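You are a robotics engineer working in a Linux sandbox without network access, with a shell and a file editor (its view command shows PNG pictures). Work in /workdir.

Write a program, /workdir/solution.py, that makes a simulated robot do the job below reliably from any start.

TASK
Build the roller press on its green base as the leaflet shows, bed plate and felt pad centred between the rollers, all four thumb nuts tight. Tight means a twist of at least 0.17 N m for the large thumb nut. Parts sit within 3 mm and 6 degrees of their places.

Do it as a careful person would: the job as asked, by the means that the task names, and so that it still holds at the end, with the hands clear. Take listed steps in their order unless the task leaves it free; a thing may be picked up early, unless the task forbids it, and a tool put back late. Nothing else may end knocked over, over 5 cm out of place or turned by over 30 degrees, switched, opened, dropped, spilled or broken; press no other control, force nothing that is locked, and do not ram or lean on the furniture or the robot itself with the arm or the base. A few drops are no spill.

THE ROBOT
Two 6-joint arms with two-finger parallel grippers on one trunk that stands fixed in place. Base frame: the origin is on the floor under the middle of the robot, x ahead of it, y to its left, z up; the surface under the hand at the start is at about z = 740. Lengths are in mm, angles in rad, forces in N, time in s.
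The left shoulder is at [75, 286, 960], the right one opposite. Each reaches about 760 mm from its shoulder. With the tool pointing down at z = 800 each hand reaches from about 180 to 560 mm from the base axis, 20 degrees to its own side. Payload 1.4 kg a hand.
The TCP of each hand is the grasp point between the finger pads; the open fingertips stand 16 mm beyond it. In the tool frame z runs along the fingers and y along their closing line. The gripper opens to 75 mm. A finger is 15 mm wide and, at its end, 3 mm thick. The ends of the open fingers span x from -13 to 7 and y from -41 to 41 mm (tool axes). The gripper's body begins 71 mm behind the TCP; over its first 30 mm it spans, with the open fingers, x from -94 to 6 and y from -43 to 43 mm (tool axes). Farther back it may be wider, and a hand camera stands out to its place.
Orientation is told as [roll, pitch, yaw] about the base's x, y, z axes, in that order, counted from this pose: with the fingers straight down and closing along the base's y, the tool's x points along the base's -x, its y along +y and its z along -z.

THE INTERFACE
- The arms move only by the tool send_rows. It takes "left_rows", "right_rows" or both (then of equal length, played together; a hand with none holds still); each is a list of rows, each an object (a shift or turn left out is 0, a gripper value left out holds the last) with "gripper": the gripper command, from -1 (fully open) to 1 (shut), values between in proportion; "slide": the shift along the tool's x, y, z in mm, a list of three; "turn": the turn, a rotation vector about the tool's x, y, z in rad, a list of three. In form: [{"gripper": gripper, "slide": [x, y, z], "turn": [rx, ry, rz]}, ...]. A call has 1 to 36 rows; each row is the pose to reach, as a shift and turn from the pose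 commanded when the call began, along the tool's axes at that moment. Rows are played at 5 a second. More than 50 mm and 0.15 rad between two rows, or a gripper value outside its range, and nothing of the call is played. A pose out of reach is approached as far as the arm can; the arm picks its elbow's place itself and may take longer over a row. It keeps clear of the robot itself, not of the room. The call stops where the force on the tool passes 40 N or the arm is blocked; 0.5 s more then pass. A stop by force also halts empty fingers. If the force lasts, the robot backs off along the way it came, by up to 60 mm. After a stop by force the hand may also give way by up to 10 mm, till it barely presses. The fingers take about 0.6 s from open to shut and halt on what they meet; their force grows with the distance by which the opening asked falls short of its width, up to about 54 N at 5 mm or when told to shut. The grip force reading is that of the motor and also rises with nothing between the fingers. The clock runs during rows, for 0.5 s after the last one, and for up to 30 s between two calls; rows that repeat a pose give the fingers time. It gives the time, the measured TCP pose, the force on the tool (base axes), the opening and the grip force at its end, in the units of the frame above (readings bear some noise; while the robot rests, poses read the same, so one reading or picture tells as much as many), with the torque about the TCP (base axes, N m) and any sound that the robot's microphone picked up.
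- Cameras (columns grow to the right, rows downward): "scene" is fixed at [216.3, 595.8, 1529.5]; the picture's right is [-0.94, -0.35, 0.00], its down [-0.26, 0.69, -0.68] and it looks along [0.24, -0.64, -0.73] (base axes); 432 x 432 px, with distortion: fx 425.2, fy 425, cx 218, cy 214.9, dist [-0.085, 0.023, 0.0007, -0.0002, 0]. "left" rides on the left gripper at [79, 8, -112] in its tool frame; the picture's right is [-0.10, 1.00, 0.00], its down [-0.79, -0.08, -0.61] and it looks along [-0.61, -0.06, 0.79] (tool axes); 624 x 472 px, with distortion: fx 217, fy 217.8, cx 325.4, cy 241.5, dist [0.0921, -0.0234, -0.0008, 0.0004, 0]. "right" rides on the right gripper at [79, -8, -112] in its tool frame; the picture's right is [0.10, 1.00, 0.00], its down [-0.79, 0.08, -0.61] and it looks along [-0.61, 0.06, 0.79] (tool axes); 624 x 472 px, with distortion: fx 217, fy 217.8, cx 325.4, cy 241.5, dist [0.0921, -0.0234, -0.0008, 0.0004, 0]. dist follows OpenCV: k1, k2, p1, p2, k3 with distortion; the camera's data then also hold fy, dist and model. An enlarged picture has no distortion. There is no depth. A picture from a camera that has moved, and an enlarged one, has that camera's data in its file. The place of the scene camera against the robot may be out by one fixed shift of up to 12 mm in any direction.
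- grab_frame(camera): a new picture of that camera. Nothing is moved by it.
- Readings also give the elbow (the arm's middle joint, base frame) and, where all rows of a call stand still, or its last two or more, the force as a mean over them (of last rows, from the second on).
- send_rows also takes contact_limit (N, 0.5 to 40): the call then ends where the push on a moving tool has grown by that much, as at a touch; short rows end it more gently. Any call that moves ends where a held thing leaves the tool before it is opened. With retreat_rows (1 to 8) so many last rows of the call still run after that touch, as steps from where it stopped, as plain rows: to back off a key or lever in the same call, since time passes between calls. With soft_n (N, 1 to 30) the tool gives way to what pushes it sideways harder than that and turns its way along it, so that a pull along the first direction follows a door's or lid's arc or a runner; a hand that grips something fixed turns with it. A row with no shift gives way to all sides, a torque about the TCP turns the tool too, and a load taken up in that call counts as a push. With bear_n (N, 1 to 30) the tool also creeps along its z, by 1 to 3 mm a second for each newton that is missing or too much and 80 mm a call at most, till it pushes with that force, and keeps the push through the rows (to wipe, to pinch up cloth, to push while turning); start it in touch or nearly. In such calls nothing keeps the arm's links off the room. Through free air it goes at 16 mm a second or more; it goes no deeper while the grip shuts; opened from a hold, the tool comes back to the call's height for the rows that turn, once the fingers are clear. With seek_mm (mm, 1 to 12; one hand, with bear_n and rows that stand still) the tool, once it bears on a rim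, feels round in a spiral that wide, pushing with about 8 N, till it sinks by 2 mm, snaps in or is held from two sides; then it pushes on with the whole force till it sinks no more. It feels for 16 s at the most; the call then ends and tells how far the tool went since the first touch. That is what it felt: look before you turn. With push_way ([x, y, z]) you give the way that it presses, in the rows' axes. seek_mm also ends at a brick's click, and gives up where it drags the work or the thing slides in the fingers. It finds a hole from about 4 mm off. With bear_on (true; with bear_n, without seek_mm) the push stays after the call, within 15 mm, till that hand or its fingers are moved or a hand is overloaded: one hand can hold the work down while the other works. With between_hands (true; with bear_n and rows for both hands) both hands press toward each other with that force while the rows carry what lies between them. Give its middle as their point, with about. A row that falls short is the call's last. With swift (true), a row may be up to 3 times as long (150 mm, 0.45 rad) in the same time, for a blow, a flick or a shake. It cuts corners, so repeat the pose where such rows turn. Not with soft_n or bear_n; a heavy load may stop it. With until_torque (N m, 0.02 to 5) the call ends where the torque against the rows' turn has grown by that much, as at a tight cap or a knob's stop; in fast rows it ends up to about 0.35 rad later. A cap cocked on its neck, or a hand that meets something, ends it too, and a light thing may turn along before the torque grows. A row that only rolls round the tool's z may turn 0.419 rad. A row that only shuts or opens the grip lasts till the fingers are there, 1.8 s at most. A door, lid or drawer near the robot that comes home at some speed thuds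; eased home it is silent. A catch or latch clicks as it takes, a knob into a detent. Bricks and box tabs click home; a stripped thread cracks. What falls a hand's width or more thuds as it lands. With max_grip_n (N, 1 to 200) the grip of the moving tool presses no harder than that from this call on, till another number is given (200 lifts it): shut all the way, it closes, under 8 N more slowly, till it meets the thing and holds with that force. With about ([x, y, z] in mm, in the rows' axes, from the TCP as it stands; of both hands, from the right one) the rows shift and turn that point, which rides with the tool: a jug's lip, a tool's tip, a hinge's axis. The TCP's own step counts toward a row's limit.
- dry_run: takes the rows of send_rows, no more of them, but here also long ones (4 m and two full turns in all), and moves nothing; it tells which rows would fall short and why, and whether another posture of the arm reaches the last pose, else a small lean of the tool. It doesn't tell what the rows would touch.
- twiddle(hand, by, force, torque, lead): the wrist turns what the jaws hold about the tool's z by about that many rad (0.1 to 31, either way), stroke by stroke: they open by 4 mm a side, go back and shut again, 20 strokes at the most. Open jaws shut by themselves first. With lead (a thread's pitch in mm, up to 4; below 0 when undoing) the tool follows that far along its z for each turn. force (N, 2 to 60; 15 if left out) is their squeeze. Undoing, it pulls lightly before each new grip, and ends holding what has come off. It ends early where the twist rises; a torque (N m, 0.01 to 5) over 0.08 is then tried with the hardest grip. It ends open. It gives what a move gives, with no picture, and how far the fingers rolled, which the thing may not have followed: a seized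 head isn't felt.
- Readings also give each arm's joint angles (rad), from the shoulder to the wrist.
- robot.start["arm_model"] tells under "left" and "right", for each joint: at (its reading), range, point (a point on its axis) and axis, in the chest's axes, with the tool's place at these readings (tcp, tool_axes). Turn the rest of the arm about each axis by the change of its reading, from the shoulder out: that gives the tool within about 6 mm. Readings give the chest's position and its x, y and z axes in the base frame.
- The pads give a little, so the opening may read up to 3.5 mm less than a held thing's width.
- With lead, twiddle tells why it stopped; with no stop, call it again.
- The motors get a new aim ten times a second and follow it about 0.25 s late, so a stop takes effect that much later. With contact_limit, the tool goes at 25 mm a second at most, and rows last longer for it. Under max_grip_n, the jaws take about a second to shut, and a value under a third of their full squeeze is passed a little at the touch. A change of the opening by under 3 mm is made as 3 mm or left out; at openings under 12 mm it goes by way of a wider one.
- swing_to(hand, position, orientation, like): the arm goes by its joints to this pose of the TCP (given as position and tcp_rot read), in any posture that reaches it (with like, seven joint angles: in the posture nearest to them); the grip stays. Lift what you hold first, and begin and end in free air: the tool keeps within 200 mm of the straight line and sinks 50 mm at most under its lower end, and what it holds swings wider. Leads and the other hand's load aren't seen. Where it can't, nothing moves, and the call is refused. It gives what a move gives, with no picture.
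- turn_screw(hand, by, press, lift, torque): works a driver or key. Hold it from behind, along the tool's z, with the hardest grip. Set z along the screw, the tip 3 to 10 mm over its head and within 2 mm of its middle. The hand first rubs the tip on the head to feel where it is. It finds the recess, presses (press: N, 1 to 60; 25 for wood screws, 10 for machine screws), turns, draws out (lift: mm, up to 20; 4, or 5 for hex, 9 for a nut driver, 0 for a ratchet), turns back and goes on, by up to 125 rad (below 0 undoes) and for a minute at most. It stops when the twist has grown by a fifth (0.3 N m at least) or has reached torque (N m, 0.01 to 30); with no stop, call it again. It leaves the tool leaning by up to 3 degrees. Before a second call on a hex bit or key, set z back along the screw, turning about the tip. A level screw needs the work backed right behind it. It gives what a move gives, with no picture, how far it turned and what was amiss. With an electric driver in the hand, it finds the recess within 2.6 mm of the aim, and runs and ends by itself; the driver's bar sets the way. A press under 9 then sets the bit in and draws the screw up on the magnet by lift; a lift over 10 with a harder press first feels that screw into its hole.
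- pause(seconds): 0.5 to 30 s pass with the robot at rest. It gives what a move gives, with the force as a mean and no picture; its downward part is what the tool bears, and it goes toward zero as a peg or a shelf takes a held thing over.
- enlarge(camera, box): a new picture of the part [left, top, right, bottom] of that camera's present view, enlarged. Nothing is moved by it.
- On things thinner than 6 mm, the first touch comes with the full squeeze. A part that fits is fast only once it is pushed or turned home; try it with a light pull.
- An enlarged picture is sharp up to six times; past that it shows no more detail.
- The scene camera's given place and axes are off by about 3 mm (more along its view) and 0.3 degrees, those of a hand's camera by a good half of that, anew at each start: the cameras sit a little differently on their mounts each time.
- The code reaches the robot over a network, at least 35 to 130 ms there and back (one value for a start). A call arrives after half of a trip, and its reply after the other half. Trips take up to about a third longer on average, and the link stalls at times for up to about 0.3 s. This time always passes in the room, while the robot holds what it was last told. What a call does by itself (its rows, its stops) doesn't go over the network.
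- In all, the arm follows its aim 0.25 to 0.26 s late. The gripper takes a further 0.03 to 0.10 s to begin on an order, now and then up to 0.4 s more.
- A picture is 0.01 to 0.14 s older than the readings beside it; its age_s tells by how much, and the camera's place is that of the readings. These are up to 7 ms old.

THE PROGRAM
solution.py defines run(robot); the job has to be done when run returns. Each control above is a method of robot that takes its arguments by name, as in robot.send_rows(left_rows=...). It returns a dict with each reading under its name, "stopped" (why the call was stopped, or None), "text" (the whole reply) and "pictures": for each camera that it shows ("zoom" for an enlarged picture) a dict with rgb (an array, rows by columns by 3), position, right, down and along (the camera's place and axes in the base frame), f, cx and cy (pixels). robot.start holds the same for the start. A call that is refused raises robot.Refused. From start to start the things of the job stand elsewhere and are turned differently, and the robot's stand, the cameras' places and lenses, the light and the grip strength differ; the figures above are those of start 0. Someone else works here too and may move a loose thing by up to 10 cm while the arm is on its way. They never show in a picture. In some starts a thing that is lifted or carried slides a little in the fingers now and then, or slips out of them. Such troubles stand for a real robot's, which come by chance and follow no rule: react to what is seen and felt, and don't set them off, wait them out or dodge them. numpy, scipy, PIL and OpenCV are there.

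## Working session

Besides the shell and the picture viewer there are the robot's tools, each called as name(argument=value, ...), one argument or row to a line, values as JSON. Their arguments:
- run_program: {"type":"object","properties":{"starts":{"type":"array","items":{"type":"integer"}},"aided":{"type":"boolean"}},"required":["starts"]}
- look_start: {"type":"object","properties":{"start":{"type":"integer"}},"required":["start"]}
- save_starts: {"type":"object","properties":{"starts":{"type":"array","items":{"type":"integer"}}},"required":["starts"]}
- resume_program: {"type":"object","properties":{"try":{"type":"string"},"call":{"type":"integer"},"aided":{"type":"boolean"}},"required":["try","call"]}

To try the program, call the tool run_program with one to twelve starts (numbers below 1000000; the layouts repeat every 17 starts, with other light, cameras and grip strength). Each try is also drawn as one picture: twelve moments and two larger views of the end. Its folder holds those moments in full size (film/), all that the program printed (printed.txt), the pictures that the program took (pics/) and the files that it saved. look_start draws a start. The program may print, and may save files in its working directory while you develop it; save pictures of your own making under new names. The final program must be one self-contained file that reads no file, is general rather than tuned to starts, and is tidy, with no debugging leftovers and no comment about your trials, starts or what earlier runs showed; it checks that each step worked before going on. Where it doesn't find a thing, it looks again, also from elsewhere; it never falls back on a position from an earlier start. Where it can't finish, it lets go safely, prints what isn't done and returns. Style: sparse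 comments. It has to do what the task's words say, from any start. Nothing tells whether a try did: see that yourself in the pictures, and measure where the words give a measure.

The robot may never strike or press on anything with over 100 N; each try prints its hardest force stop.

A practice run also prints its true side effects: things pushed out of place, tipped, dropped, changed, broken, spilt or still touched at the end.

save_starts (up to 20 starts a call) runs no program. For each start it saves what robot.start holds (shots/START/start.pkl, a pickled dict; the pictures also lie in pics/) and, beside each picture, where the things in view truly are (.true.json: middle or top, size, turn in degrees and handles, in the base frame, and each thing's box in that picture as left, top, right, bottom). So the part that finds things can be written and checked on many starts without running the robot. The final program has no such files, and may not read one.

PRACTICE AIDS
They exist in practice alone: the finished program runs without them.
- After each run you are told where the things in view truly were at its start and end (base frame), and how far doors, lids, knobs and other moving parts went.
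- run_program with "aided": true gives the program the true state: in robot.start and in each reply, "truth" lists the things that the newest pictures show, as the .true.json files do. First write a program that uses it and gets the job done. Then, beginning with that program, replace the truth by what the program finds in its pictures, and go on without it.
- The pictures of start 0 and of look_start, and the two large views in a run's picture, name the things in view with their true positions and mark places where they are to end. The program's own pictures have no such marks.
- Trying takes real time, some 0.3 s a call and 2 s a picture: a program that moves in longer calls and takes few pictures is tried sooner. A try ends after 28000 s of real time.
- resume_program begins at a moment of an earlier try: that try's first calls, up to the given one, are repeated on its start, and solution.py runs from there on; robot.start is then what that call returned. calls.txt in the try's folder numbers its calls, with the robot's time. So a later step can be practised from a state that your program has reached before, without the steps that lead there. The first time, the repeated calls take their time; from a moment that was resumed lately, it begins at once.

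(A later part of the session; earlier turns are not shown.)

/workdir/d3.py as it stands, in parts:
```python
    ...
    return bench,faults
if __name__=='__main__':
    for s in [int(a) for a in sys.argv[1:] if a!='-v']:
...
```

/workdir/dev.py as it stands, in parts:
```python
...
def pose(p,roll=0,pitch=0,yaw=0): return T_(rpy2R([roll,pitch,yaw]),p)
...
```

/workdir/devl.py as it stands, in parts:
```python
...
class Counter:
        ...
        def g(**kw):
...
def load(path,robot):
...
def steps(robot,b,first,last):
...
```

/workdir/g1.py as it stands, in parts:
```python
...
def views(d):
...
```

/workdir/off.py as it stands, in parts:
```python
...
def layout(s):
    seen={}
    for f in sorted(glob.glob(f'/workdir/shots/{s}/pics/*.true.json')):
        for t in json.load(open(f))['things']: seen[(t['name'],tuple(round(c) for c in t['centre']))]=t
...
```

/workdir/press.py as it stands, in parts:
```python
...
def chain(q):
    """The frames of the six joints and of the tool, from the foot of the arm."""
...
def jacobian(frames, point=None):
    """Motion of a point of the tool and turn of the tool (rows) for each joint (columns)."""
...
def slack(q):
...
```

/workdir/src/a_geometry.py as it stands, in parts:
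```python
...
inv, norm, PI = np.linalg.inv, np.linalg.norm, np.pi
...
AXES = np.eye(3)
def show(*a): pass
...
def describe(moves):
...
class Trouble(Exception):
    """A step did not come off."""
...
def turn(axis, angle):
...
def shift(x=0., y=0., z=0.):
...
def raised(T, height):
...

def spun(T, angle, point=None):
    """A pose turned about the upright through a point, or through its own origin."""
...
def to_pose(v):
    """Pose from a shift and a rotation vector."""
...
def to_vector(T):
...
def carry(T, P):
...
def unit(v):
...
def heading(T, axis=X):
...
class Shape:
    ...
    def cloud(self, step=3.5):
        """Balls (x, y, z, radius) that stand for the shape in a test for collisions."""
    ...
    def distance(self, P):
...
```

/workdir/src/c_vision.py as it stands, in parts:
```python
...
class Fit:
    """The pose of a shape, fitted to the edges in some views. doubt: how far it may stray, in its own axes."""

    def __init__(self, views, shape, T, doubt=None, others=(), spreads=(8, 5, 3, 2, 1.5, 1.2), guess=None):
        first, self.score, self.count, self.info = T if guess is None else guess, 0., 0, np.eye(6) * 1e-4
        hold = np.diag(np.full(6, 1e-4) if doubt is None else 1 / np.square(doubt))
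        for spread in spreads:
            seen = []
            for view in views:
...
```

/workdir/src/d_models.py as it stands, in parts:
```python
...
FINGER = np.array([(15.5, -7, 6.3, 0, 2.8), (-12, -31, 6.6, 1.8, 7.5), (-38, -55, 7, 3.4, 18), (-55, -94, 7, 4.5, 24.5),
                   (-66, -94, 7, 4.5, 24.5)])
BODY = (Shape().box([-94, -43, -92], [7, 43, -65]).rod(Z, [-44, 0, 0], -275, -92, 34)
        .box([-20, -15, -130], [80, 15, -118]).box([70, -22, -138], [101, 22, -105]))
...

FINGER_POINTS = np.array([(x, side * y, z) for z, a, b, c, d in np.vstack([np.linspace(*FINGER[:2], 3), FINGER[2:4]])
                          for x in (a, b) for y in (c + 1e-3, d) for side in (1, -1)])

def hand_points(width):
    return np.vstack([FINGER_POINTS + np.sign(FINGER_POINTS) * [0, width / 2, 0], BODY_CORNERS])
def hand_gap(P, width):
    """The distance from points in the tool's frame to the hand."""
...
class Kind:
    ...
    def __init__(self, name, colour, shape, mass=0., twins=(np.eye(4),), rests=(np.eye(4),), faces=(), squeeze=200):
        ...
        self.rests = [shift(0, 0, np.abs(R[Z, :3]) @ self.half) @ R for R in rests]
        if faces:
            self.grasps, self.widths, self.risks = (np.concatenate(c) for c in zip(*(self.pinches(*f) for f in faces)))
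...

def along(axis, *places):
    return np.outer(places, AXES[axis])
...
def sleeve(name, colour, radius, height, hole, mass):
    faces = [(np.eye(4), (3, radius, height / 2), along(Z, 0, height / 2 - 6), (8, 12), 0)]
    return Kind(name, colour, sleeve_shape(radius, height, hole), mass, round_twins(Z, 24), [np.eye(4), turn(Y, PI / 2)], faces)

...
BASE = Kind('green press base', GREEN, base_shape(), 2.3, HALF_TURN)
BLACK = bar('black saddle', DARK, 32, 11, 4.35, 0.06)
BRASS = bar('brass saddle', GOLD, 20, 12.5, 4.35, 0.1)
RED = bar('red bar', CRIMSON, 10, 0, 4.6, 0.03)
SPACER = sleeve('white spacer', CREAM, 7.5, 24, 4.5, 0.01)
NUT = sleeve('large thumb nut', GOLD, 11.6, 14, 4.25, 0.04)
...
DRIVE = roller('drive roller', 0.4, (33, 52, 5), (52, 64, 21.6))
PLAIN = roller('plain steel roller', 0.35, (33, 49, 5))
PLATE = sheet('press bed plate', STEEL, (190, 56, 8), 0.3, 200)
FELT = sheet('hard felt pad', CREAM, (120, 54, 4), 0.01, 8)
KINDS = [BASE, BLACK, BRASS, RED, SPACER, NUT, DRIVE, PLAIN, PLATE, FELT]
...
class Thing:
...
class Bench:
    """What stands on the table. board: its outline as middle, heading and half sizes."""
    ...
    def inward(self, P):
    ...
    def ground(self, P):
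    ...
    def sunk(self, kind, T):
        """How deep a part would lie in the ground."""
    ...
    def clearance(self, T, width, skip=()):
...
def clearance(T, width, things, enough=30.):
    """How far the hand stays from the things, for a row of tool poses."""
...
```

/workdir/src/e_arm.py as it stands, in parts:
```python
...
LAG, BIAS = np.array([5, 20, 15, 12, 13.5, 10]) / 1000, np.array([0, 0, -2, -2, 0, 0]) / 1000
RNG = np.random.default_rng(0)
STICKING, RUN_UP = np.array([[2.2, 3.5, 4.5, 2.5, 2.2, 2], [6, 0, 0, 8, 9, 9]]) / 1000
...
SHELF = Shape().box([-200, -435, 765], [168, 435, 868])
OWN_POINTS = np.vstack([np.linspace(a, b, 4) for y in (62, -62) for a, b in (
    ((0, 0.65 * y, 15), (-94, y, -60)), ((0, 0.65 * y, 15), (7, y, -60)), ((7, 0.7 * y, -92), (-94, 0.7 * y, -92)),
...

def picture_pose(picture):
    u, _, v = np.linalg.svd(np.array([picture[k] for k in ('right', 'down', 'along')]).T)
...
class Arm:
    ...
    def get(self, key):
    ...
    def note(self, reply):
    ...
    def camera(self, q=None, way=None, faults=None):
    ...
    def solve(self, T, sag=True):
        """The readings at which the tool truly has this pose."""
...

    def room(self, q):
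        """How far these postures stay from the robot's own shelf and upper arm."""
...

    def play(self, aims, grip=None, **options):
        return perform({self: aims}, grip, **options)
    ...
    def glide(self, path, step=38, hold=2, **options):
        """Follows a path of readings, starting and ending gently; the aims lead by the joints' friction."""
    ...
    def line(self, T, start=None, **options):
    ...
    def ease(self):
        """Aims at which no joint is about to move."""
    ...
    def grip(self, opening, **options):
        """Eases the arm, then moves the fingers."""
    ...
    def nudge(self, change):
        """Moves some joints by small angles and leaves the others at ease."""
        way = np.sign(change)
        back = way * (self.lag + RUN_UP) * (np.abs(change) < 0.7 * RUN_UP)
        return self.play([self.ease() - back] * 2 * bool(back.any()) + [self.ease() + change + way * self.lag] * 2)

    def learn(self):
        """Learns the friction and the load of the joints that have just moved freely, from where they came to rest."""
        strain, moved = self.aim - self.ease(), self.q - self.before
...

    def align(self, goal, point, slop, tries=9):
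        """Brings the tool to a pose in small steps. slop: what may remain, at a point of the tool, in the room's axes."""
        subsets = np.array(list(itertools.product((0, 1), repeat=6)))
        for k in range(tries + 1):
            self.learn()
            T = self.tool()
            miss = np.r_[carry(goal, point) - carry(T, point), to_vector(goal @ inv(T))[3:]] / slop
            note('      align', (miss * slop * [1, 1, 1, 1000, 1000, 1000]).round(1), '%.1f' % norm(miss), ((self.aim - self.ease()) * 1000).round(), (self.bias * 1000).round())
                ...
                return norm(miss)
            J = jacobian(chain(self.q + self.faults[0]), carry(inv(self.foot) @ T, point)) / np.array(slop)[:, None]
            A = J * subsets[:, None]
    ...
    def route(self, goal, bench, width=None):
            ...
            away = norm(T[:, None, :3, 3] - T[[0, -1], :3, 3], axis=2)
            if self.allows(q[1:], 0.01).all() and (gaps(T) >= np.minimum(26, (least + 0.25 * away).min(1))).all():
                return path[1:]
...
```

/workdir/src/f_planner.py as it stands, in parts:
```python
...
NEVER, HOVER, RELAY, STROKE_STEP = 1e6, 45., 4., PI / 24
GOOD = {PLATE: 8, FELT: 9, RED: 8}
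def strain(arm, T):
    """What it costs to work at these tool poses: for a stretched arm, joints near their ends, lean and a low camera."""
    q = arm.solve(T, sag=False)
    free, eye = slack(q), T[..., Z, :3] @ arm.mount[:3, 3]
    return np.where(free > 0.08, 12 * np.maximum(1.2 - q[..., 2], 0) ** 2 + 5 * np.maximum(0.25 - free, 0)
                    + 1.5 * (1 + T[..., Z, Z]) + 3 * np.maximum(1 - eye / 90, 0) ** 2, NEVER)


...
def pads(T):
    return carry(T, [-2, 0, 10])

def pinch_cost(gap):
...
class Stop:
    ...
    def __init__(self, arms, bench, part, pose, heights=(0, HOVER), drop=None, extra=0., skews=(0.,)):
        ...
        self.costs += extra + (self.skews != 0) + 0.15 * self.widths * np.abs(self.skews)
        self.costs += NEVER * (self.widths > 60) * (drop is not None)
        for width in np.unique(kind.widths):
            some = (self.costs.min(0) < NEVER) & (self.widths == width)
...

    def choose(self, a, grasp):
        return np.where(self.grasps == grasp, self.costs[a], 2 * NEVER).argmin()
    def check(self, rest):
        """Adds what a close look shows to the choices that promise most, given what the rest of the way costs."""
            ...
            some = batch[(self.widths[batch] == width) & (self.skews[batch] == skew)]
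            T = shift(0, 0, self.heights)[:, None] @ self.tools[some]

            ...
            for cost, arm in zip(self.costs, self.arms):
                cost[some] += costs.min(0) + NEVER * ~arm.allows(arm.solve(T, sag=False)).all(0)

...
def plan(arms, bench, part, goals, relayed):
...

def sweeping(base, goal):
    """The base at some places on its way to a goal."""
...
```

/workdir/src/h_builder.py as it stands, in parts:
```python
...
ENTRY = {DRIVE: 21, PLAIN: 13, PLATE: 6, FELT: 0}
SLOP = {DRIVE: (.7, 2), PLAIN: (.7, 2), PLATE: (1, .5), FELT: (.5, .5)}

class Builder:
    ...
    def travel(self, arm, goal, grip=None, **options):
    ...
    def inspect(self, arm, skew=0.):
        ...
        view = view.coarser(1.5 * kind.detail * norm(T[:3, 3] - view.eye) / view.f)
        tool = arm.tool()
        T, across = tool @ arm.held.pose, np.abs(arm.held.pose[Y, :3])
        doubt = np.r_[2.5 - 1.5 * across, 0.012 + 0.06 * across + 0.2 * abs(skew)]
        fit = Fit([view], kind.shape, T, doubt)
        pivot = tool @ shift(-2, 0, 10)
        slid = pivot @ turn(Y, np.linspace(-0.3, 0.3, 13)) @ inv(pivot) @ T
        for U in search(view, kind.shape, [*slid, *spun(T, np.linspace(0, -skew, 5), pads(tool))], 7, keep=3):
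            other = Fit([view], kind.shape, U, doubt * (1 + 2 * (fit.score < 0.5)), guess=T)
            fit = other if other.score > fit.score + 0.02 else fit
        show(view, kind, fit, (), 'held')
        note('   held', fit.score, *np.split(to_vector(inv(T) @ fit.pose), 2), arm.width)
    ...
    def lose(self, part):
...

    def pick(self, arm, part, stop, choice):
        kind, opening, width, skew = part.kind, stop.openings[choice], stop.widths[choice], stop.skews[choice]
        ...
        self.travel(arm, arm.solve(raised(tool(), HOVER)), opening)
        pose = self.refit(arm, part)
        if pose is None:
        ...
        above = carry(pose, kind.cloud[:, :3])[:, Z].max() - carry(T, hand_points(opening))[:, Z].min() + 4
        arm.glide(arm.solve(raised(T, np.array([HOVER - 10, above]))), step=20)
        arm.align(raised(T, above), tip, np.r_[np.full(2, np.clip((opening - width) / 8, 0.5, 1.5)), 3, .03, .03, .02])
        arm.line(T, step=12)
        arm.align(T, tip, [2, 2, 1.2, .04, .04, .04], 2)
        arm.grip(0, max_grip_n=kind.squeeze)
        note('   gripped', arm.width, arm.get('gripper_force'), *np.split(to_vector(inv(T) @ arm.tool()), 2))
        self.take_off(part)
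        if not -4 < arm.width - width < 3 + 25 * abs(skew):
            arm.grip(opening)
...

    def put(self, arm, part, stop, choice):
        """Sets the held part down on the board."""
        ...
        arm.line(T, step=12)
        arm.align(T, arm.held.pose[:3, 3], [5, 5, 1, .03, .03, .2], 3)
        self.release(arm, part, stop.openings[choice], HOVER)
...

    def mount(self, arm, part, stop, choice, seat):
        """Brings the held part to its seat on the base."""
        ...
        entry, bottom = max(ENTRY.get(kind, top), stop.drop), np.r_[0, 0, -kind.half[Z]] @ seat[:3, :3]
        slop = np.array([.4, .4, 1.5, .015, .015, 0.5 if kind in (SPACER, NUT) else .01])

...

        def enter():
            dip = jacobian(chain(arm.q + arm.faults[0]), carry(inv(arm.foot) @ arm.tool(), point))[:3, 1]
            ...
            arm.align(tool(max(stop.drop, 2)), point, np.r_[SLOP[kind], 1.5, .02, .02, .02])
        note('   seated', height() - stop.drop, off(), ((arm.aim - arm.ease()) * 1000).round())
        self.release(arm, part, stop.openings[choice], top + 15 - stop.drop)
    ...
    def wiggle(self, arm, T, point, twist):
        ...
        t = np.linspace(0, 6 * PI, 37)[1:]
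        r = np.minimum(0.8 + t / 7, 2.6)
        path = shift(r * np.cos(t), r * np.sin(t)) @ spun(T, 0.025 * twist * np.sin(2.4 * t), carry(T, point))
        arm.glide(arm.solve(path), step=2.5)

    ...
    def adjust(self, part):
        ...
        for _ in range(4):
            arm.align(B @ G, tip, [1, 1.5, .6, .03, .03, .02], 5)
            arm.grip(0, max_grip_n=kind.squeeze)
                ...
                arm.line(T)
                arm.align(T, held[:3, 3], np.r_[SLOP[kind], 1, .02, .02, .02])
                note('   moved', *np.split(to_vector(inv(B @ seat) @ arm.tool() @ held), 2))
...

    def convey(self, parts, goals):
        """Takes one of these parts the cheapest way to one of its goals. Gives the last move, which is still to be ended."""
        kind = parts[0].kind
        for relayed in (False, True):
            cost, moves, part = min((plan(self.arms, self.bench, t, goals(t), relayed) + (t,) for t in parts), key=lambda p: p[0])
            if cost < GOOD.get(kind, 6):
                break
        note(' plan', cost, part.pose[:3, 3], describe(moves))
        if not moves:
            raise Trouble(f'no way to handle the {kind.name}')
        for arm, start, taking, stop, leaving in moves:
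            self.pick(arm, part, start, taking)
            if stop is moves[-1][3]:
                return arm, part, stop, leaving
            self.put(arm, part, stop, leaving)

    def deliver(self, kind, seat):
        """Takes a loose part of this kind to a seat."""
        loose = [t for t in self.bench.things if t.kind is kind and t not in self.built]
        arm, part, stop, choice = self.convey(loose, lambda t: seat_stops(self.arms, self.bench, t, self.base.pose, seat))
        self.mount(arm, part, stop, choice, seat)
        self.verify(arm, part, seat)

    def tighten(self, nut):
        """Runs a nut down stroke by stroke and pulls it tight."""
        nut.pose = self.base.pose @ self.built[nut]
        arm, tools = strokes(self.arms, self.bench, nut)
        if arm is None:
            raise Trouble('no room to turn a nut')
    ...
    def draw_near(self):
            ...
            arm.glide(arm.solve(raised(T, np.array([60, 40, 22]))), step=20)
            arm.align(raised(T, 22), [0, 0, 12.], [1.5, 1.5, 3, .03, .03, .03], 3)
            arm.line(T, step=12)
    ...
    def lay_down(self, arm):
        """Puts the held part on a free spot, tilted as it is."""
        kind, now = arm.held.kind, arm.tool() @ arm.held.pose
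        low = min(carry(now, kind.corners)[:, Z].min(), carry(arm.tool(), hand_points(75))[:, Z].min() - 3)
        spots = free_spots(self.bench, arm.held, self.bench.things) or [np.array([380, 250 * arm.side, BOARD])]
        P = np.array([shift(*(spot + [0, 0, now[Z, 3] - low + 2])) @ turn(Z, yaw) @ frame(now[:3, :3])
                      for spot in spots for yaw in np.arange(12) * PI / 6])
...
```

```bash
cd /workdir; cp -r src tmp/src_ctx6a; python - <<'E'
def edit(path):
    global s,cur
    cur=path; s=open(path).read()
def rep(a,b):
    global s
    assert s.count(a)==1,(s.count(a),a)
    s=s.replace(a,b); open(cur,'w').write(s)
def between(a,b,new):
    global s
    i=s.index(a); j=s.index(b,i); s=s[:i]+new+s[j:]; open(cur,'w').write(s)

edit('src/a_geometry.py')
rep('''def spun(T''','''def lifted(T, height):
    """Tool poses raised within the plane of the finger pads."""
    y = T[..., :3, Y]
    return shift(*np.moveaxis(np.multiply.outer(height, unit(AXES[Z] - y * y[..., 2:])), -1, 0)) @ T


def spun(T''')

edit('src/c_vision.py')
rep('''"""The pose of a shape, fitted to the edges in some views. doubt: how far it may stray, in its own axes."""''',
'''"""The pose of a shape, fitted to the edges in some views.
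    doubt: how far it may stray, in its own axes or in those of the pose about."""''')
rep("spreads=(8, 5, 3, 2, 1.5, 1.2), guess=None):","spreads=(8, 5, 3, 2, 1.5, 1.2), guess=None, about=None):")
rep('''        for spread in spreads:
''','''        if about is not None:
            A = to_vector(inv(about) @ first @ to_pose(1e-4 * np.eye(6)) @ inv(first) @ about) / 1e-4
            hold = A @ hold @ A.T
        for spread in spreads:
''')

edit('src/d_models.py')
rep("np.vstack([np.linspace(*FINGER[:2], 3), FINGER[2:4]])","np.vstack([np.linspace(*FINGER[:2], 5), FINGER[2:4]])")
rep('''def hand_points(width):''','''PAD = np.array([(x, 0, z) for z in range(14, -2, -2) for x in np.arange(5, 0.87 * z - 20, -2)])
PADS = np.array([-2., 0, 10])


def hand_points(width):''')
between("        if faces:","def along(",'''        self.faces = [(closing, np.array(half, float), *rest) for closing, half, *rest in faces]
        if faces:
            self.grasps, self.widths, self.risks = (np.concatenate(c) for c in zip(*(self.pinches(*f) for f in self.faces if f[3])))

    def insecurity(self, G, half):
        """How poorly the pads hold a face, for a row of tool poses, and the number of their points on it."""
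        P = carry(G, PAD)
        on = (np.abs(P) <= half).all(-1)
        count = np.maximum(on.sum(1), 1e-3)
        middle = (P * on[..., None]).sum(1) / count[:, None]
        spread = (norm(P - middle[:, None], axis=2) * on).sum(1) / count + 1e-3
        return 12 / count + (0.1 + 0.5 * self.mass) * norm(middle, axis=1) / spread, count

    def pinches(self, closing, half, spots, depths, risk):
        """Tool poses round a face, with their widths and risks. closing turns the tool's y onto the face's normal."""
        G, width = [], 2 * np.abs(closing[:3, Y]) @ half
        for R, spot, depth in itertools.product(closing @ turn(Y, np.radians(np.arange(0, 360, 10))), spots, depths):
            way = np.where(np.abs(R[:3, Z]) < 1e-6, 1e-9, R[:3, Z])
            entry = ((half + np.sign(way) * spot) / np.abs(way)).min()
            G.append(shift(*(spot + way * (depth - entry - FINGER[0, 0]))) @ R)
        risks, count = self.insecurity(np.array(G), half)
        C = carry(inv(G), self.cloud[:, :3])
        good = (count >= 10) & (BODY.distance(C).min(1) > 8) & ((hand_gap(C, width + 2) - self.cloud[:, 3]).min(1) > 0)
        return np.array(G)[good], np.full(good.sum(), width), risk + risks[good]


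''')
rep('''    faces = [(np.eye(4), (3, radius, height / 2), along(Z, 0, height / 2 - 6), (8, 12), 0)]
''','''    faces = [(np.eye(4), (3, radius, height / 2), along(Z, 0, height / 2 - 6), (8, 12), 0),
             (turn(X, PI / 2), (0.8 * radius, 0.8 * radius, height / 2), along(Z, 0), (), 0)]
''')

edit('src/e_arm.py')
between("OWN_POINTS =","def picture_pose",'''CAMERA_POINTS = np.vstack([np.linspace((20, 0, -124), (98, y, z), 4) for y in (-12, 12) for z in (-108, -134)])


''')
between("    def room(self","    def play(",'''    def room(self, q, width):
        """How far these postures stay from the robot's own shelf and upper arm."""
        F = chain(q)
        P = carry(F[6], np.vstack([hand_points(width)[32:], CAMERA_POINTS]))
        upper = carry(inv(F[1]), P)
        upper[..., Z] -= np.clip(upper[..., Z], -70, 264)
        return np.minimum(SHELF.distance(P + self.foot[:3, 3]), norm(upper, axis=-1) - 45).min(-1)

    def allows(self, q, margin=0.05, width=75):
        ok = slack(q) > margin
        ok[ok] = self.room(q[ok], width) > 100 * margin
        return ok

''')
rep('''    def align(self, goal, point, slop, tries=9):
        """Brings the tool to a pose in small steps. slop: what may remain, at a point of the tool, in the room's axes."""
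        subsets = np.array(list(itertools.product((0, 1), repeat=6)))
''','''    def align(self, goal, point, slop, yaw=0., tries=9):
        """Brings the tool to a pose in small steps. slop: what may remain at a point of the tool, in axes turned by yaw."""
        subsets = np.array(list(itertools.product((0, 1), repeat=6)))
        weights = np.kron(np.eye(2), turn(Z, -yaw)[:3, :3]) / np.array(slop)[:, None]
''')
rep("miss = np.r_[carry(goal, point) - carry(T, point), to_vector(goal @ inv(T))[3:]] / slop","miss = weights @ np.r_[carry(goal, point) - carry(T, point), to_vector(goal @ inv(T))[3:]]")
rep("J = jacobian(chain(self.q + self.faults[0]), carry(inv(self.foot) @ T, point)) / np.array(slop)[:, None]","J = weights @ jacobian(chain(self.q + self.faults[0]), carry(inv(self.foot) @ T, point))")
rep("self.allows(q[1:], 0.01).all()","self.allows(q[1:], 0.01, width).all()")
rep('''        way = np.sign(change)
        back = way * (self.lag + RUN_UP) * (np.abs(change) < 0.7 * RUN_UP)
        return self.play([self.ease() - back] * 2 * bool(back.any()) + [self.ease() + change + way * self.lag] * 2)
''','''        way = np.sign(change)
        back = way * (self.lag + RUN_UP) * (np.abs(change) < 0.7 * RUN_UP)
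        stuck = (np.abs(self.q - self.before) < 0.003) * (back == 0)
        lag = np.clip(stuck * way * (self.aim - self.ease()) - 0.5 * np.abs(change), self.lag, 2 * LAG)
        return self.play([self.ease() - back] * 2 * bool(back.any()) + [self.ease() + change + way * lag] * 2)
''')

edit('src/f_planner.py')
rep('''    """What it costs to work at these tool poses: for a stretched arm, joints near their ends, lean and a low camera."""
    q = arm.solve(T, sag=False)
    free, eye = slack(q), T[..., Z, :3] @ arm.mount[:3, 3]
    return np.where(free > 0.08, 12 * np.maximum(1.2 - q[..., 2], 0) ** 2 + 5 * np.maximum(0.25 - free, 0)
                    + 1.5 * (1 + T[..., Z, Z]) + 3 * np.maximum(1 - eye / 90, 0) ** 2, NEVER)
''','''    """What it costs to work at these tool poses: for a stretched arm, joints near their ends and lean."""
    q = arm.solve(T, sag=False)
    free = slack(q)
    return np.where(free > 0.08, 12 * np.maximum(1.2 - q[..., 2], 0) ** 2 + 5 * np.maximum(0.25 - free, 0)
                    + 1.5 * (1 + T[..., Z, Z]), NEVER)


def slant(T, point):
    """What it costs that the hand's camera sees a point from the side, which blurs its distance."""
    sight = carry(T, [79, 0, -112]) - point
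    return np.minimum(1.5 * (sight[..., :2] ** 2).sum(-1) / np.maximum(sight[..., Z], 1) ** 2, 3)
''')
rep("return carry(T, [-2, 0, 10])","return carry(T, PADS)")
rep('''        self.costs += NEVER * (self.widths > 60) * (drop is not None)
''','''        self.costs += slant(self.tools, pose[:3, 3]) * (0.3 if drop is None else 1) + NEVER * (self.widths > 60) * (drop is not None)
''')
rep('''    def choose(self''','''    def pinch(self, choice):
        """The grasp in the part's frame, with its width, the opening and the skew."""
        kind = self.part.kind
        return kind.grasps[self.grasps[choice]], self.widths[choice], self.openings[choice], self.skews[choice]

    def choose(self''')
rep("T = shift(0, 0, self.heights)[:, None] @ self.tools[some]","T = lifted(self.tools[some], self.heights) if self.drop is None else shift(0, 0, self.heights)[:, None] @ self.tools[some]")
rep("~arm.allows(arm.solve(T, sag=False)).all(0)","~arm.allows(arm.solve(T, sag=False), width=openings[0]).all(0)")
rep('''def sweeping(''','''def odd_grasp(arms, bench, part):
    """The best of many chance grasps, for a part that lies too awkwardly for the usual ones: cost, arm and pinch."""
    kind, n, best = part.kind, 20000, (NEVER, None, None)
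    others = [t for t in bench.things if t is not part]
    for (closing, half, spots, _, risk), skew in itertools.product(kind.faces, (0, -.2, .2, -.4, .4)):
        width, plane = 2 * np.abs(closing[:3, Y]) @ half, 1 - np.abs(closing[:3, Y])
        opening = min(width + 11 + 30 * abs(skew), 75)
        if abs(skew) * width > 14 or skew and kind not in (BLACK, BRASS, RED, PLATE, FELT):
            continue
        tips = (spots[RNG.integers(len(spots), size=n)] + RNG.uniform(-1, 1, (n, 3)) * np.minimum(half + 9, 24)) * plane
        G = shift(*tips.T) @ closing @ turn(Y, RNG.uniform(-PI, PI, n)) @ shift(0, 0, -FINGER[0, 0])
        twins = kind.twins[RNG.integers(len(kind.twins), size=n)]
        keep = (part.pose @ twins @ G)[:, Z, Z] < -0.45
        G, twins = G[keep], twins[keep]
        T = part.pose @ twins @ G
        cost = risk + 1.5 * kind.insecurity(inv(part.pose @ twins) @ lifted(T, 1.), half)[0] + (1 + 0.15 * width * abs(skew)) * (skew != 0)
        T = spun(T, skew, pads(T))
        strains = np.array([np.maximum(strain(arm, T), strain(arm, lifted(T, HOVER))) for arm in arms])
        points = hand_points(opening)
        H = carry(T, points)
        room = (H[..., Z] - bench.ground(H) - np.clip(-0.06 * points[:, Z], 0, 3)).min(1)
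        cost += strains.min(0) + np.where(room > -0.5, 0.4 * np.maximum(2.5 - room, 0) ** 2, NEVER)
        for i in np.argsort(cost)[:300]:
            if cost[i] < best[0]:
                arm, path = arms[strains[:, i].argmin()], lifted(T[i], np.array([0, 8, HOVER]))
                turned = spun(part.pose, skew, pads(T[i]))
                if (arm.allows(arm.solve(path), 0.03, opening).all() and clearance(path, opening, [part], 8).min() > 1
                        and bench.sunk(kind, turned) < max(bench.sunk(kind, part.pose), 0) + 2):
                    total = cost[i] + pinch_cost(clearance(path, opening, others, 8).min())
                    best = min(best, (total, arm, (twins[i] @ G[i], width, opening, skew)), key=lambda b: b[0])
    return best


def sweeping(''')

edit('src/h_builder.py')
between("        tool = arm.tool()\n        T, across","        show(view, kind, fit, (), 'held')",'''        tool = arm.tool()
        T, pivot = tool @ arm.held.pose, tool @ shift(*PADS)
        doubt = np.array([0.3 + 5 * abs(skew), 0.5, 0.3, 0.012, 0.02, 0.012 + 0.2 * abs(skew)])
        fit = Fit([view], kind.shape, T, doubt, about=pivot)
        slid = pivot @ turn(Y, np.linspace(-0.3, 0.3, 13)) @ inv(pivot) @ T
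        for U in search(view, kind.shape, [*slid, *spun(T, np.linspace(0, -skew, 5), pads(tool))], 7, keep=3):
            other = Fit([view], kind.shape, U, doubt * [6, 2, 6, 1, 4, 1], guess=T, about=pivot)
            fit = other if other.score > fit.score + 0.05 else fit
''')
rep("SLOP = {DRIVE: (.7, 2), PLAIN: (.7, 2), PLATE: (1, .5), FELT: (.5, .5)}","SLOP = {DRIVE: (2, .7), PLAIN: (2, .7), PLATE: (.5, 1), FELT: (.5, .5)}")
between("    def pick(","        pose = self.refit",'''    def pick(self, arm, part, grasp, width, opening, skew):
        kind = part.kind

        def tool():
            return spun(part.pose @ grasp, skew, pads(part.pose @ grasp))

        self.travel(arm, arm.solve(lifted(tool(), HOVER)), opening)
''')
between("        arm.glide(arm.solve(raised(T, np.array([HOVER - 10","        arm.grip(0, max_grip_n=kind.squeeze)",'''        across = np.clip((opening - width) / 8, 0.4, 1.5)
        arm.glide(arm.solve(lifted(T, np.array([HOVER - 10, above]))), step=20)
        arm.align(lifted(T, above), tip, [across, 1.5, 3, .03, .03, .02], heading(T, Y))
        arm.line(T, step=12)
        arm.align(T, tip, [2, 2, 1.2, .04, .04, .04], tries=3)
''')
rep("arm.align(T, arm.held.pose[:3, 3], [5, 5, 1, .03, .03, .2], 3)","arm.align(T, arm.held.pose[:3, 3], [5, 5, 1, .03, .03, .2], tries=3)")
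rep("slop = np.array([.4, .4, 1.5, .015, .015, 0.5 if kind in (SPACER, NUT) else .01])","slop = np.array([.45, .45, 2.5, .015, .015, 0.5 if kind in (SPACER, NUT) else .01])")
between("        def enter():","        note('   seated'",'''        def enter(aside):
            dip = jacobian(chain(arm.q + arm.faults[0]), carry(inv(arm.foot) @ arm.tool(), point))[:3, 1]
            sight = unit((carry(arm.tool(), point) - arm.camera()[:3, 3])[:2])
            over = shift(*(4 * dip[:2] / dip[Z] + aside * sight)) @ tool(entry + 4)
            miss = arm.align(over, point, slop)
            check(self, arm, part, 'aligned')
            goal = max(entry - 9, stop.drop)
            arm.nudge(np.array([0, (goal - height()) / dip[Z], 0, 0, 0, 0]))
            note('   entered', miss, height() - entry, off())
            if goal + 3 < height() > entry - 5:
                self.wiggle(arm, shift(*aside * sight) @ tool(height() - 7), point, kind not in (SPACER, NUT))
                note('   WIGGLED', height() - entry, off())
            while height() < goal + 6 and goal > stop.drop:
                goal = max(goal - (12 if height() > entry - 7 else 32), stop.drop)
                arm.line(tool(goal), step=14)
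                if height() > goal + 6:
                    self.wiggle(arm, tool(max(goal - 2, height() - 12)), point, kind not in (SPACER, NUT))
                    arm.line(tool(goal), step=14)
                    note('   WIGGLED again', goal, height(), off())
            return height() < stop.drop + min(6, entry - stop.drop - 2)

        B = self.base.pose
        self.travel(arm, arm.solve(tool(top + 22)))
        for aside in (0, 2, -2, 0, 4, -4):
            arm.line(tool(top + 6), step=12)
            self.inspect(arm)
            B, _ = self.sight_base(arm, Thing(kind, arm.tool() @ arm.held.pose))
            point = carry(arm.held.pose, bottom)
            if entry < top or norm(off()) > 6:
                arm.line(tool(top + 6), step=12)
                arm.align(tool(top + 6), point, 2.5 * slop, tries=2)
                arm.line(tool(entry + 4 * (entry > stop.drop)), step=12)
            if entry == stop.drop or enter(aside):
                break
        else:
            raise Trouble(f'the {kind.name} does not go to its seat')
        if kind in SLOP:
            arm.align(tool(max(stop.drop, 2)), point, np.r_[SLOP[kind], 1.5, .02, .02, .02], heading(B))
''')
rep("r = np.minimum(0.8 + t / 7, 2.6)","r = np.minimum(1 + t / 4.5, 4)")
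rep("arm.glide(arm.solve(path), step=2.5)","arm.glide(arm.solve(path), step=3.2)")
rep("arm.align(B @ G, tip, [1, 1.5, .6, .03, .03, .02], 5)","arm.align(B @ G, tip, [1.5, 1, .6, .03, .03, .02], heading(B), 5)")
rep("arm.align(T, held[:3, 3], np.r_[SLOP[kind], 1, .02, .02, .02])","arm.align(T, held[:3, 3], np.r_[SLOP[kind], 1, .02, .02, .02], heading(B))")
rep("[1.5, 1.5, 3, .03, .03, .03], 3)","[1.5, 1.5, 3, .03, .03, .03], tries=3)")
between("    def convey(","    def deliver(",'''    def convey(self, parts, goals):
        """Takes one of these parts the cheapest way to one of its goals. Gives the last move, which is still to be ended."""
        kind = parts[0].kind
        for relayed in (False, True):
            cost, moves, part = min((plan(self.arms, self.bench, t, goals(t), relayed) + (t,) for t in parts), key=lambda p: p[0])
            if cost < GOOD.get(kind, 6):
                break
        note(' plan', cost, part.pose[:3, 3], describe(moves))
        if not moves:
            self.fetch(parts)
            raise Trouble(f'the {kind.name} lay awkwardly')
        for arm, start, taking, stop, leaving in moves:
            part.pose = part.pose @ kind.twins[start.twins[taking]]
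            self.pick(arm, part, *start.pinch(taking))
            if stop is moves[-1][3]:
                return arm, part, stop, leaving
            self.put(arm, part, stop, leaving)

    def fetch(self, parts):
        """Takes one of these parts any way it can and lays it in the open."""
        cost, arm, pinch, part = min((odd_grasp(self.arms, self.bench, t) + (t,) for t in parts), key=lambda g: g[0])
        if arm is None:
            raise Trouble(f'no way to take the {part.kind.name}')
        note(' fetch', cost, arm.name, pinch[1:], np.degrees(np.arccos(-(part.pose @ pinch[0])[Z, Z])), arm.solve(part.pose @ pinch[0])[2])
        self.pick(arm, part, *pinch)
        self.lay_down(arm)

''')
rep('''        """Puts the held part on a free spot, tilted as it is."""
        kind, now = arm.held.kind, arm.tool() @ arm.held.pose
        low = min(carry(now, kind.corners)[:, Z].min(), carry(arm.tool(), hand_points(75))[:, Z].min() - 3)
''','''        """Puts the held part on a free spot, on the side that is now lowest."""
        kind, now = arm.held.kind, arm.tool() @ arm.held.pose
        ups = (np.array(kind.rests)[:, None] @ kind.twins)[..., Z, :3].reshape(-1, 3)
        up = now[:3, :3] @ ups[(ups @ now[Z, :3]).argmax()]
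        now = to_pose(np.r_[0, 0, 0, np.cross(up, AXES[Z]) * np.arccos(min(up[Z], 1)) / max(norm(up[:2]), 1e-9)]) @ now
        low = min((carry(now, kind.cloud[:, :3])[:, Z] - kind.cloud[:, 3]).min(),
                  carry(now @ inv(arm.held.pose), hand_points(arm.width + 12))[:, Z].min() - 1)
''')
rep("now[Z, 3] - low + 2])","now[Z, 3] - low + 0.5])")
rep('''        arm.line(T, step=12)
        part = Thing(kind, now)
        self.release(arm, part, min(arm.width + 12, 75), HOVER)
        self.bench.things.remove(part)
        self.lose(part)
''','''        self.set_down(arm, Thing(kind, now), T, min(arm.width + 12, 75))
''')
between("    def put(","    def mount(",'''    def set_down(self, arm, part, T, opening):
        """Lowers the tool to a pose at which the held part stands on the board, and lets go."""
        arm.line(T, step=12)
        arm.align(T, arm.held.pose[:3, 3], [5, 5, 1, .03, .03, .2], tries=3)
        level = T @ arm.held.pose
        self.release(arm, part, opening, HOVER)
        part.pose = shift(*(part.pose - level)[:2, 3], -self.bench.sunk(part.kind, level) * -1) @ level

    def put(self, arm, part, stop, choice):
        """Sets the held part down on the board."""
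        place = stop.pose @ part.kind.twins[stop.twins[choice]]
        self.travel(arm, arm.solve(raised(place @ inv(arm.held.pose), HOVER)))
        self.inspect(arm)
        self.set_down(arm, part, place @ inv(arm.held.pose), stop.openings[choice])

''')
rep("-self.bench.sunk(part.kind, level) * -1)","self.bench.sunk(part.kind, level))")
E
./build.sh; cat > s8.py <<'E'
from off import *
def layout2(s,flip=1):
    seen={}
    for f in sorted(glob.glob(f'/workdir/shots/{s}/pics/*.true.json')):
        for t in json.load(open(f))['things']: seen[(t['name'],tuple(round(c) for c in t['centre']))]=t
    arms,bench=layout(s); bench.board=bench.board@shift(0,0,0); bench.half=np.array([167,422.])
    for th in bench.things:
        t=[t for t in seen.values() if t['name']==th.kind.name and norm(np.array(t['centre'])-th.pose[:3,3])<1]
        if t and th.kind in (BLACK,BRASS,RED):
            p=th.pose[:3,3].copy()
            if 3<t[0]['tilt']<60:
                up=unit(np.array([bench.inward(p+e)-bench.inward(p-e) for e in AXES]))
                th.pose=shift(*p)@to_pose(np.r_[0,0,0,np.radians(t[0]['tilt'])*np.cross(up,AXES[Z])])@shift(*-p)@th.pose
            elif t[0]['tilt']>60 and th.pose[0,2]*flip<0: th.pose=th.pose@turn(X,PI)
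    return arms,bench
if __name__=='__main__':
  for s in map(int,sys.argv[1:]):
    arms,bench=layout2(s)
    for t in bench.things[:]:
        if t.kind in (RED,SPACER,BLACK) and (t.pose[0,3]>565 or abs(t.pose[2,2])<.5) or t.kind is PLATE and t.pose[0,3]>600 and s in(0,14):
            b=Bench([u for u in bench.things if u is t or u.kind is BASE or KINDS.index(u.kind)<0],bench.board,bench.half); t0=time.time()
            c,arm,p=odd_grasp(arms,b,t)
            print(s,t.kind.name[:5],t.pose[:3,3].round(),'%.1f'%c,arm and '%s w%d s%.1f %.0f° e%.2f'%(arm.name[0],p[1],p[3],np.degrees(np.arccos(-(t.pose@p[0])[2,2])),arm.solve(spun(t.pose@p[0],p[3],pads(t.pose@p[0])))[2]),'%.1fs'%(time.time()-t0),flush=True)
E
python s8.py 0 1 2 4 5 6 8 9 10 11 12 13 14 15 16
```

```text
0 black [328.  44. 747.] 3.1 l w32 s0.0 1° e1.71 1.3s
0 press [ 620. -275.  761.] 13.1 r w56 s-0.2 32° e0.55 0.4s
0 white [ 681. -317.  752.] 1.6 r w15 s0.0 44° e1.15 0.1s
1 black [272. 258. 747.] 1.5 l w32 s0.0 1° e2.56 1.3s
2 white [ 693. -292.  752.] 1.5 r w15 s0.0 47° e1.12 0.1s
4 white [ 599. -169.  752.] 1.1 r w15 s0.0 31° e1.20 0.1s
5 white [ 404. -328.  747.] 1.1 r w24 s0.0 0° e1.97 0.2s
5 white [ 586. -202.  752.] 1.1 r w15 s0.0 24° e1.19 0.1s
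6 black [217. 198. 747.] 3.5 l w72 s0.0 8° e2.44 1.5s
6 red b [590.  -6. 745.] 6.4 l w14 s0.0 46° e0.78 0.7s
6 white [ 272. -280.  747.] 0.9 r w24 s0.0 5° e2.59 0.2s
8 red b [ 585. -124.  745.] 5.3 r w72 s0.0 26° e1.08 0.7s
9 black [213. 340. 747.] 0.7 l w32 s0.0 14° e2.64 1.2s
9 red b [568.  59. 754.] 2.2 l w14 s0.0 43° e1.12 0.7s
9 black [218. 246. 747.] 0.8 l w32 s0.0 17° e2.44 1.2s
10 red b [600.  24. 754.] 4.3 r w14 s0.0 49° e0.93 0.7s
10 white [ 383. -331.  747.] 1.1 r w24 s0.0 0° e2.14 0.2s
11 black [218. 135. 747.] 0.9 l w32 s0.0 10° e2.58 1.8s
12 black [322. 289. 747.] 1.4 l w32 s0.0 15° e2.27 1.2s
12 red b [665.  67. 754.] 18008.8 l w14 s0.0 49° e0.63 3.2s
12 white [ 570. -265.  761.] 0.9 r w15 s0.0 23° e1.27 0.1s
13 black [270. 325. 747.] 1.8 l w32 s0.0 25° e2.54 1.1s
13 red b [647. -38. 745.] 7.9 r w72 s0.0 46° e0.80 0.7s
13 white [ 637. -171.  752.] 1.5 r w15 s0.0 42° e1.23 0.1s
14 red b [698. -46. 745.] 18006.2 r w72 s0.0 51° e0.75 0.7s
14 press [ 620. -125.  761.] 6.5 r w56 s-0.2 51° e0.81 0.3s
14 white [ 681. -136.  752.] 2.3 r w15 s0.0 48° e1.13 0.1s
15 black [262. 211. 747.] 0.5 l w32 s0.0 0° e2.53 1.2s
15 red b [630.  55. 751.] 18007.1 r w14 s-0.4 54° e0.75 1.3s
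16 black [321. -50. 747.] 1.1 l w32 s0.0 0° e1.30 1.1s
```

```bash
cd /workdir; ls; wc -l src/*.py; cat res.py; cat full.py; cat rs; cat build.sh; ls runs | tail -8
```

```text
__pycache__
build.sh
c1.py
c2.py
c3.py
c4.py
c5.py
c6.py
d1.py
d2.py
d3.py
d4.py
d5.py
d6.py
data.py
dev.py
devl.py
full.py
g1.py
g2.py
kin.py
kin2.py
lg
lq
mont.py
off.py
pics
plot.py
press.py
r1.py
res.py
rs
runs
s1.py
s2.py
s3.py
s4.py
s5.py
s6.py
s7.py
s8.py
shapefit.py
shots
solution.py
src
start0
t1.py
t2.py
t3.py
t4.py
t5.py
tmp
v1.py
vis.py
   217 src/a_geometry.py
    55 src/b_kinematics.py
   190 src/c_vision.py
   252 src/d_models.py
   329 src/e_arm.py
   258 src/f_planner.py
   171 src/g_finding.py
   589 src/h_builder.py
  2061 total
import sys; sys.path.insert(0,'/workdir')
from devl import *
@guarded
def run(robot):
    robot=Counter(robot); b=load('/workdir/runs/CK',robot)
    b.build(); log('DONE',b.arms[0].reply['clock'])
import sys; sys.path.insert(0,'/workdir')
from devl import *
@guarded
def run(robot):
    robot=Counter(robot); b=Builder(robot)
    b.prepare(); report(robot,b); save('p',robot,b)
    b.build(); log('DONE',b.arms[0].reply['clock'])
#!/bin/sh
# rs run ck : prepares solution.py to resume from a checkpoint
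sed "s#CK#$1/$2.ck#" /workdir/res.py > /workdir/solution.py; grep "CHECKPOINT $2 " /workdir/runs/$1/log.txt
#!/bin/sh
cat /workdir/src/*.py > /workdir/press.py
034_start16
035_start3
035_start7
035_start8
036_start8
037_start8
038_start8
039_start8
```

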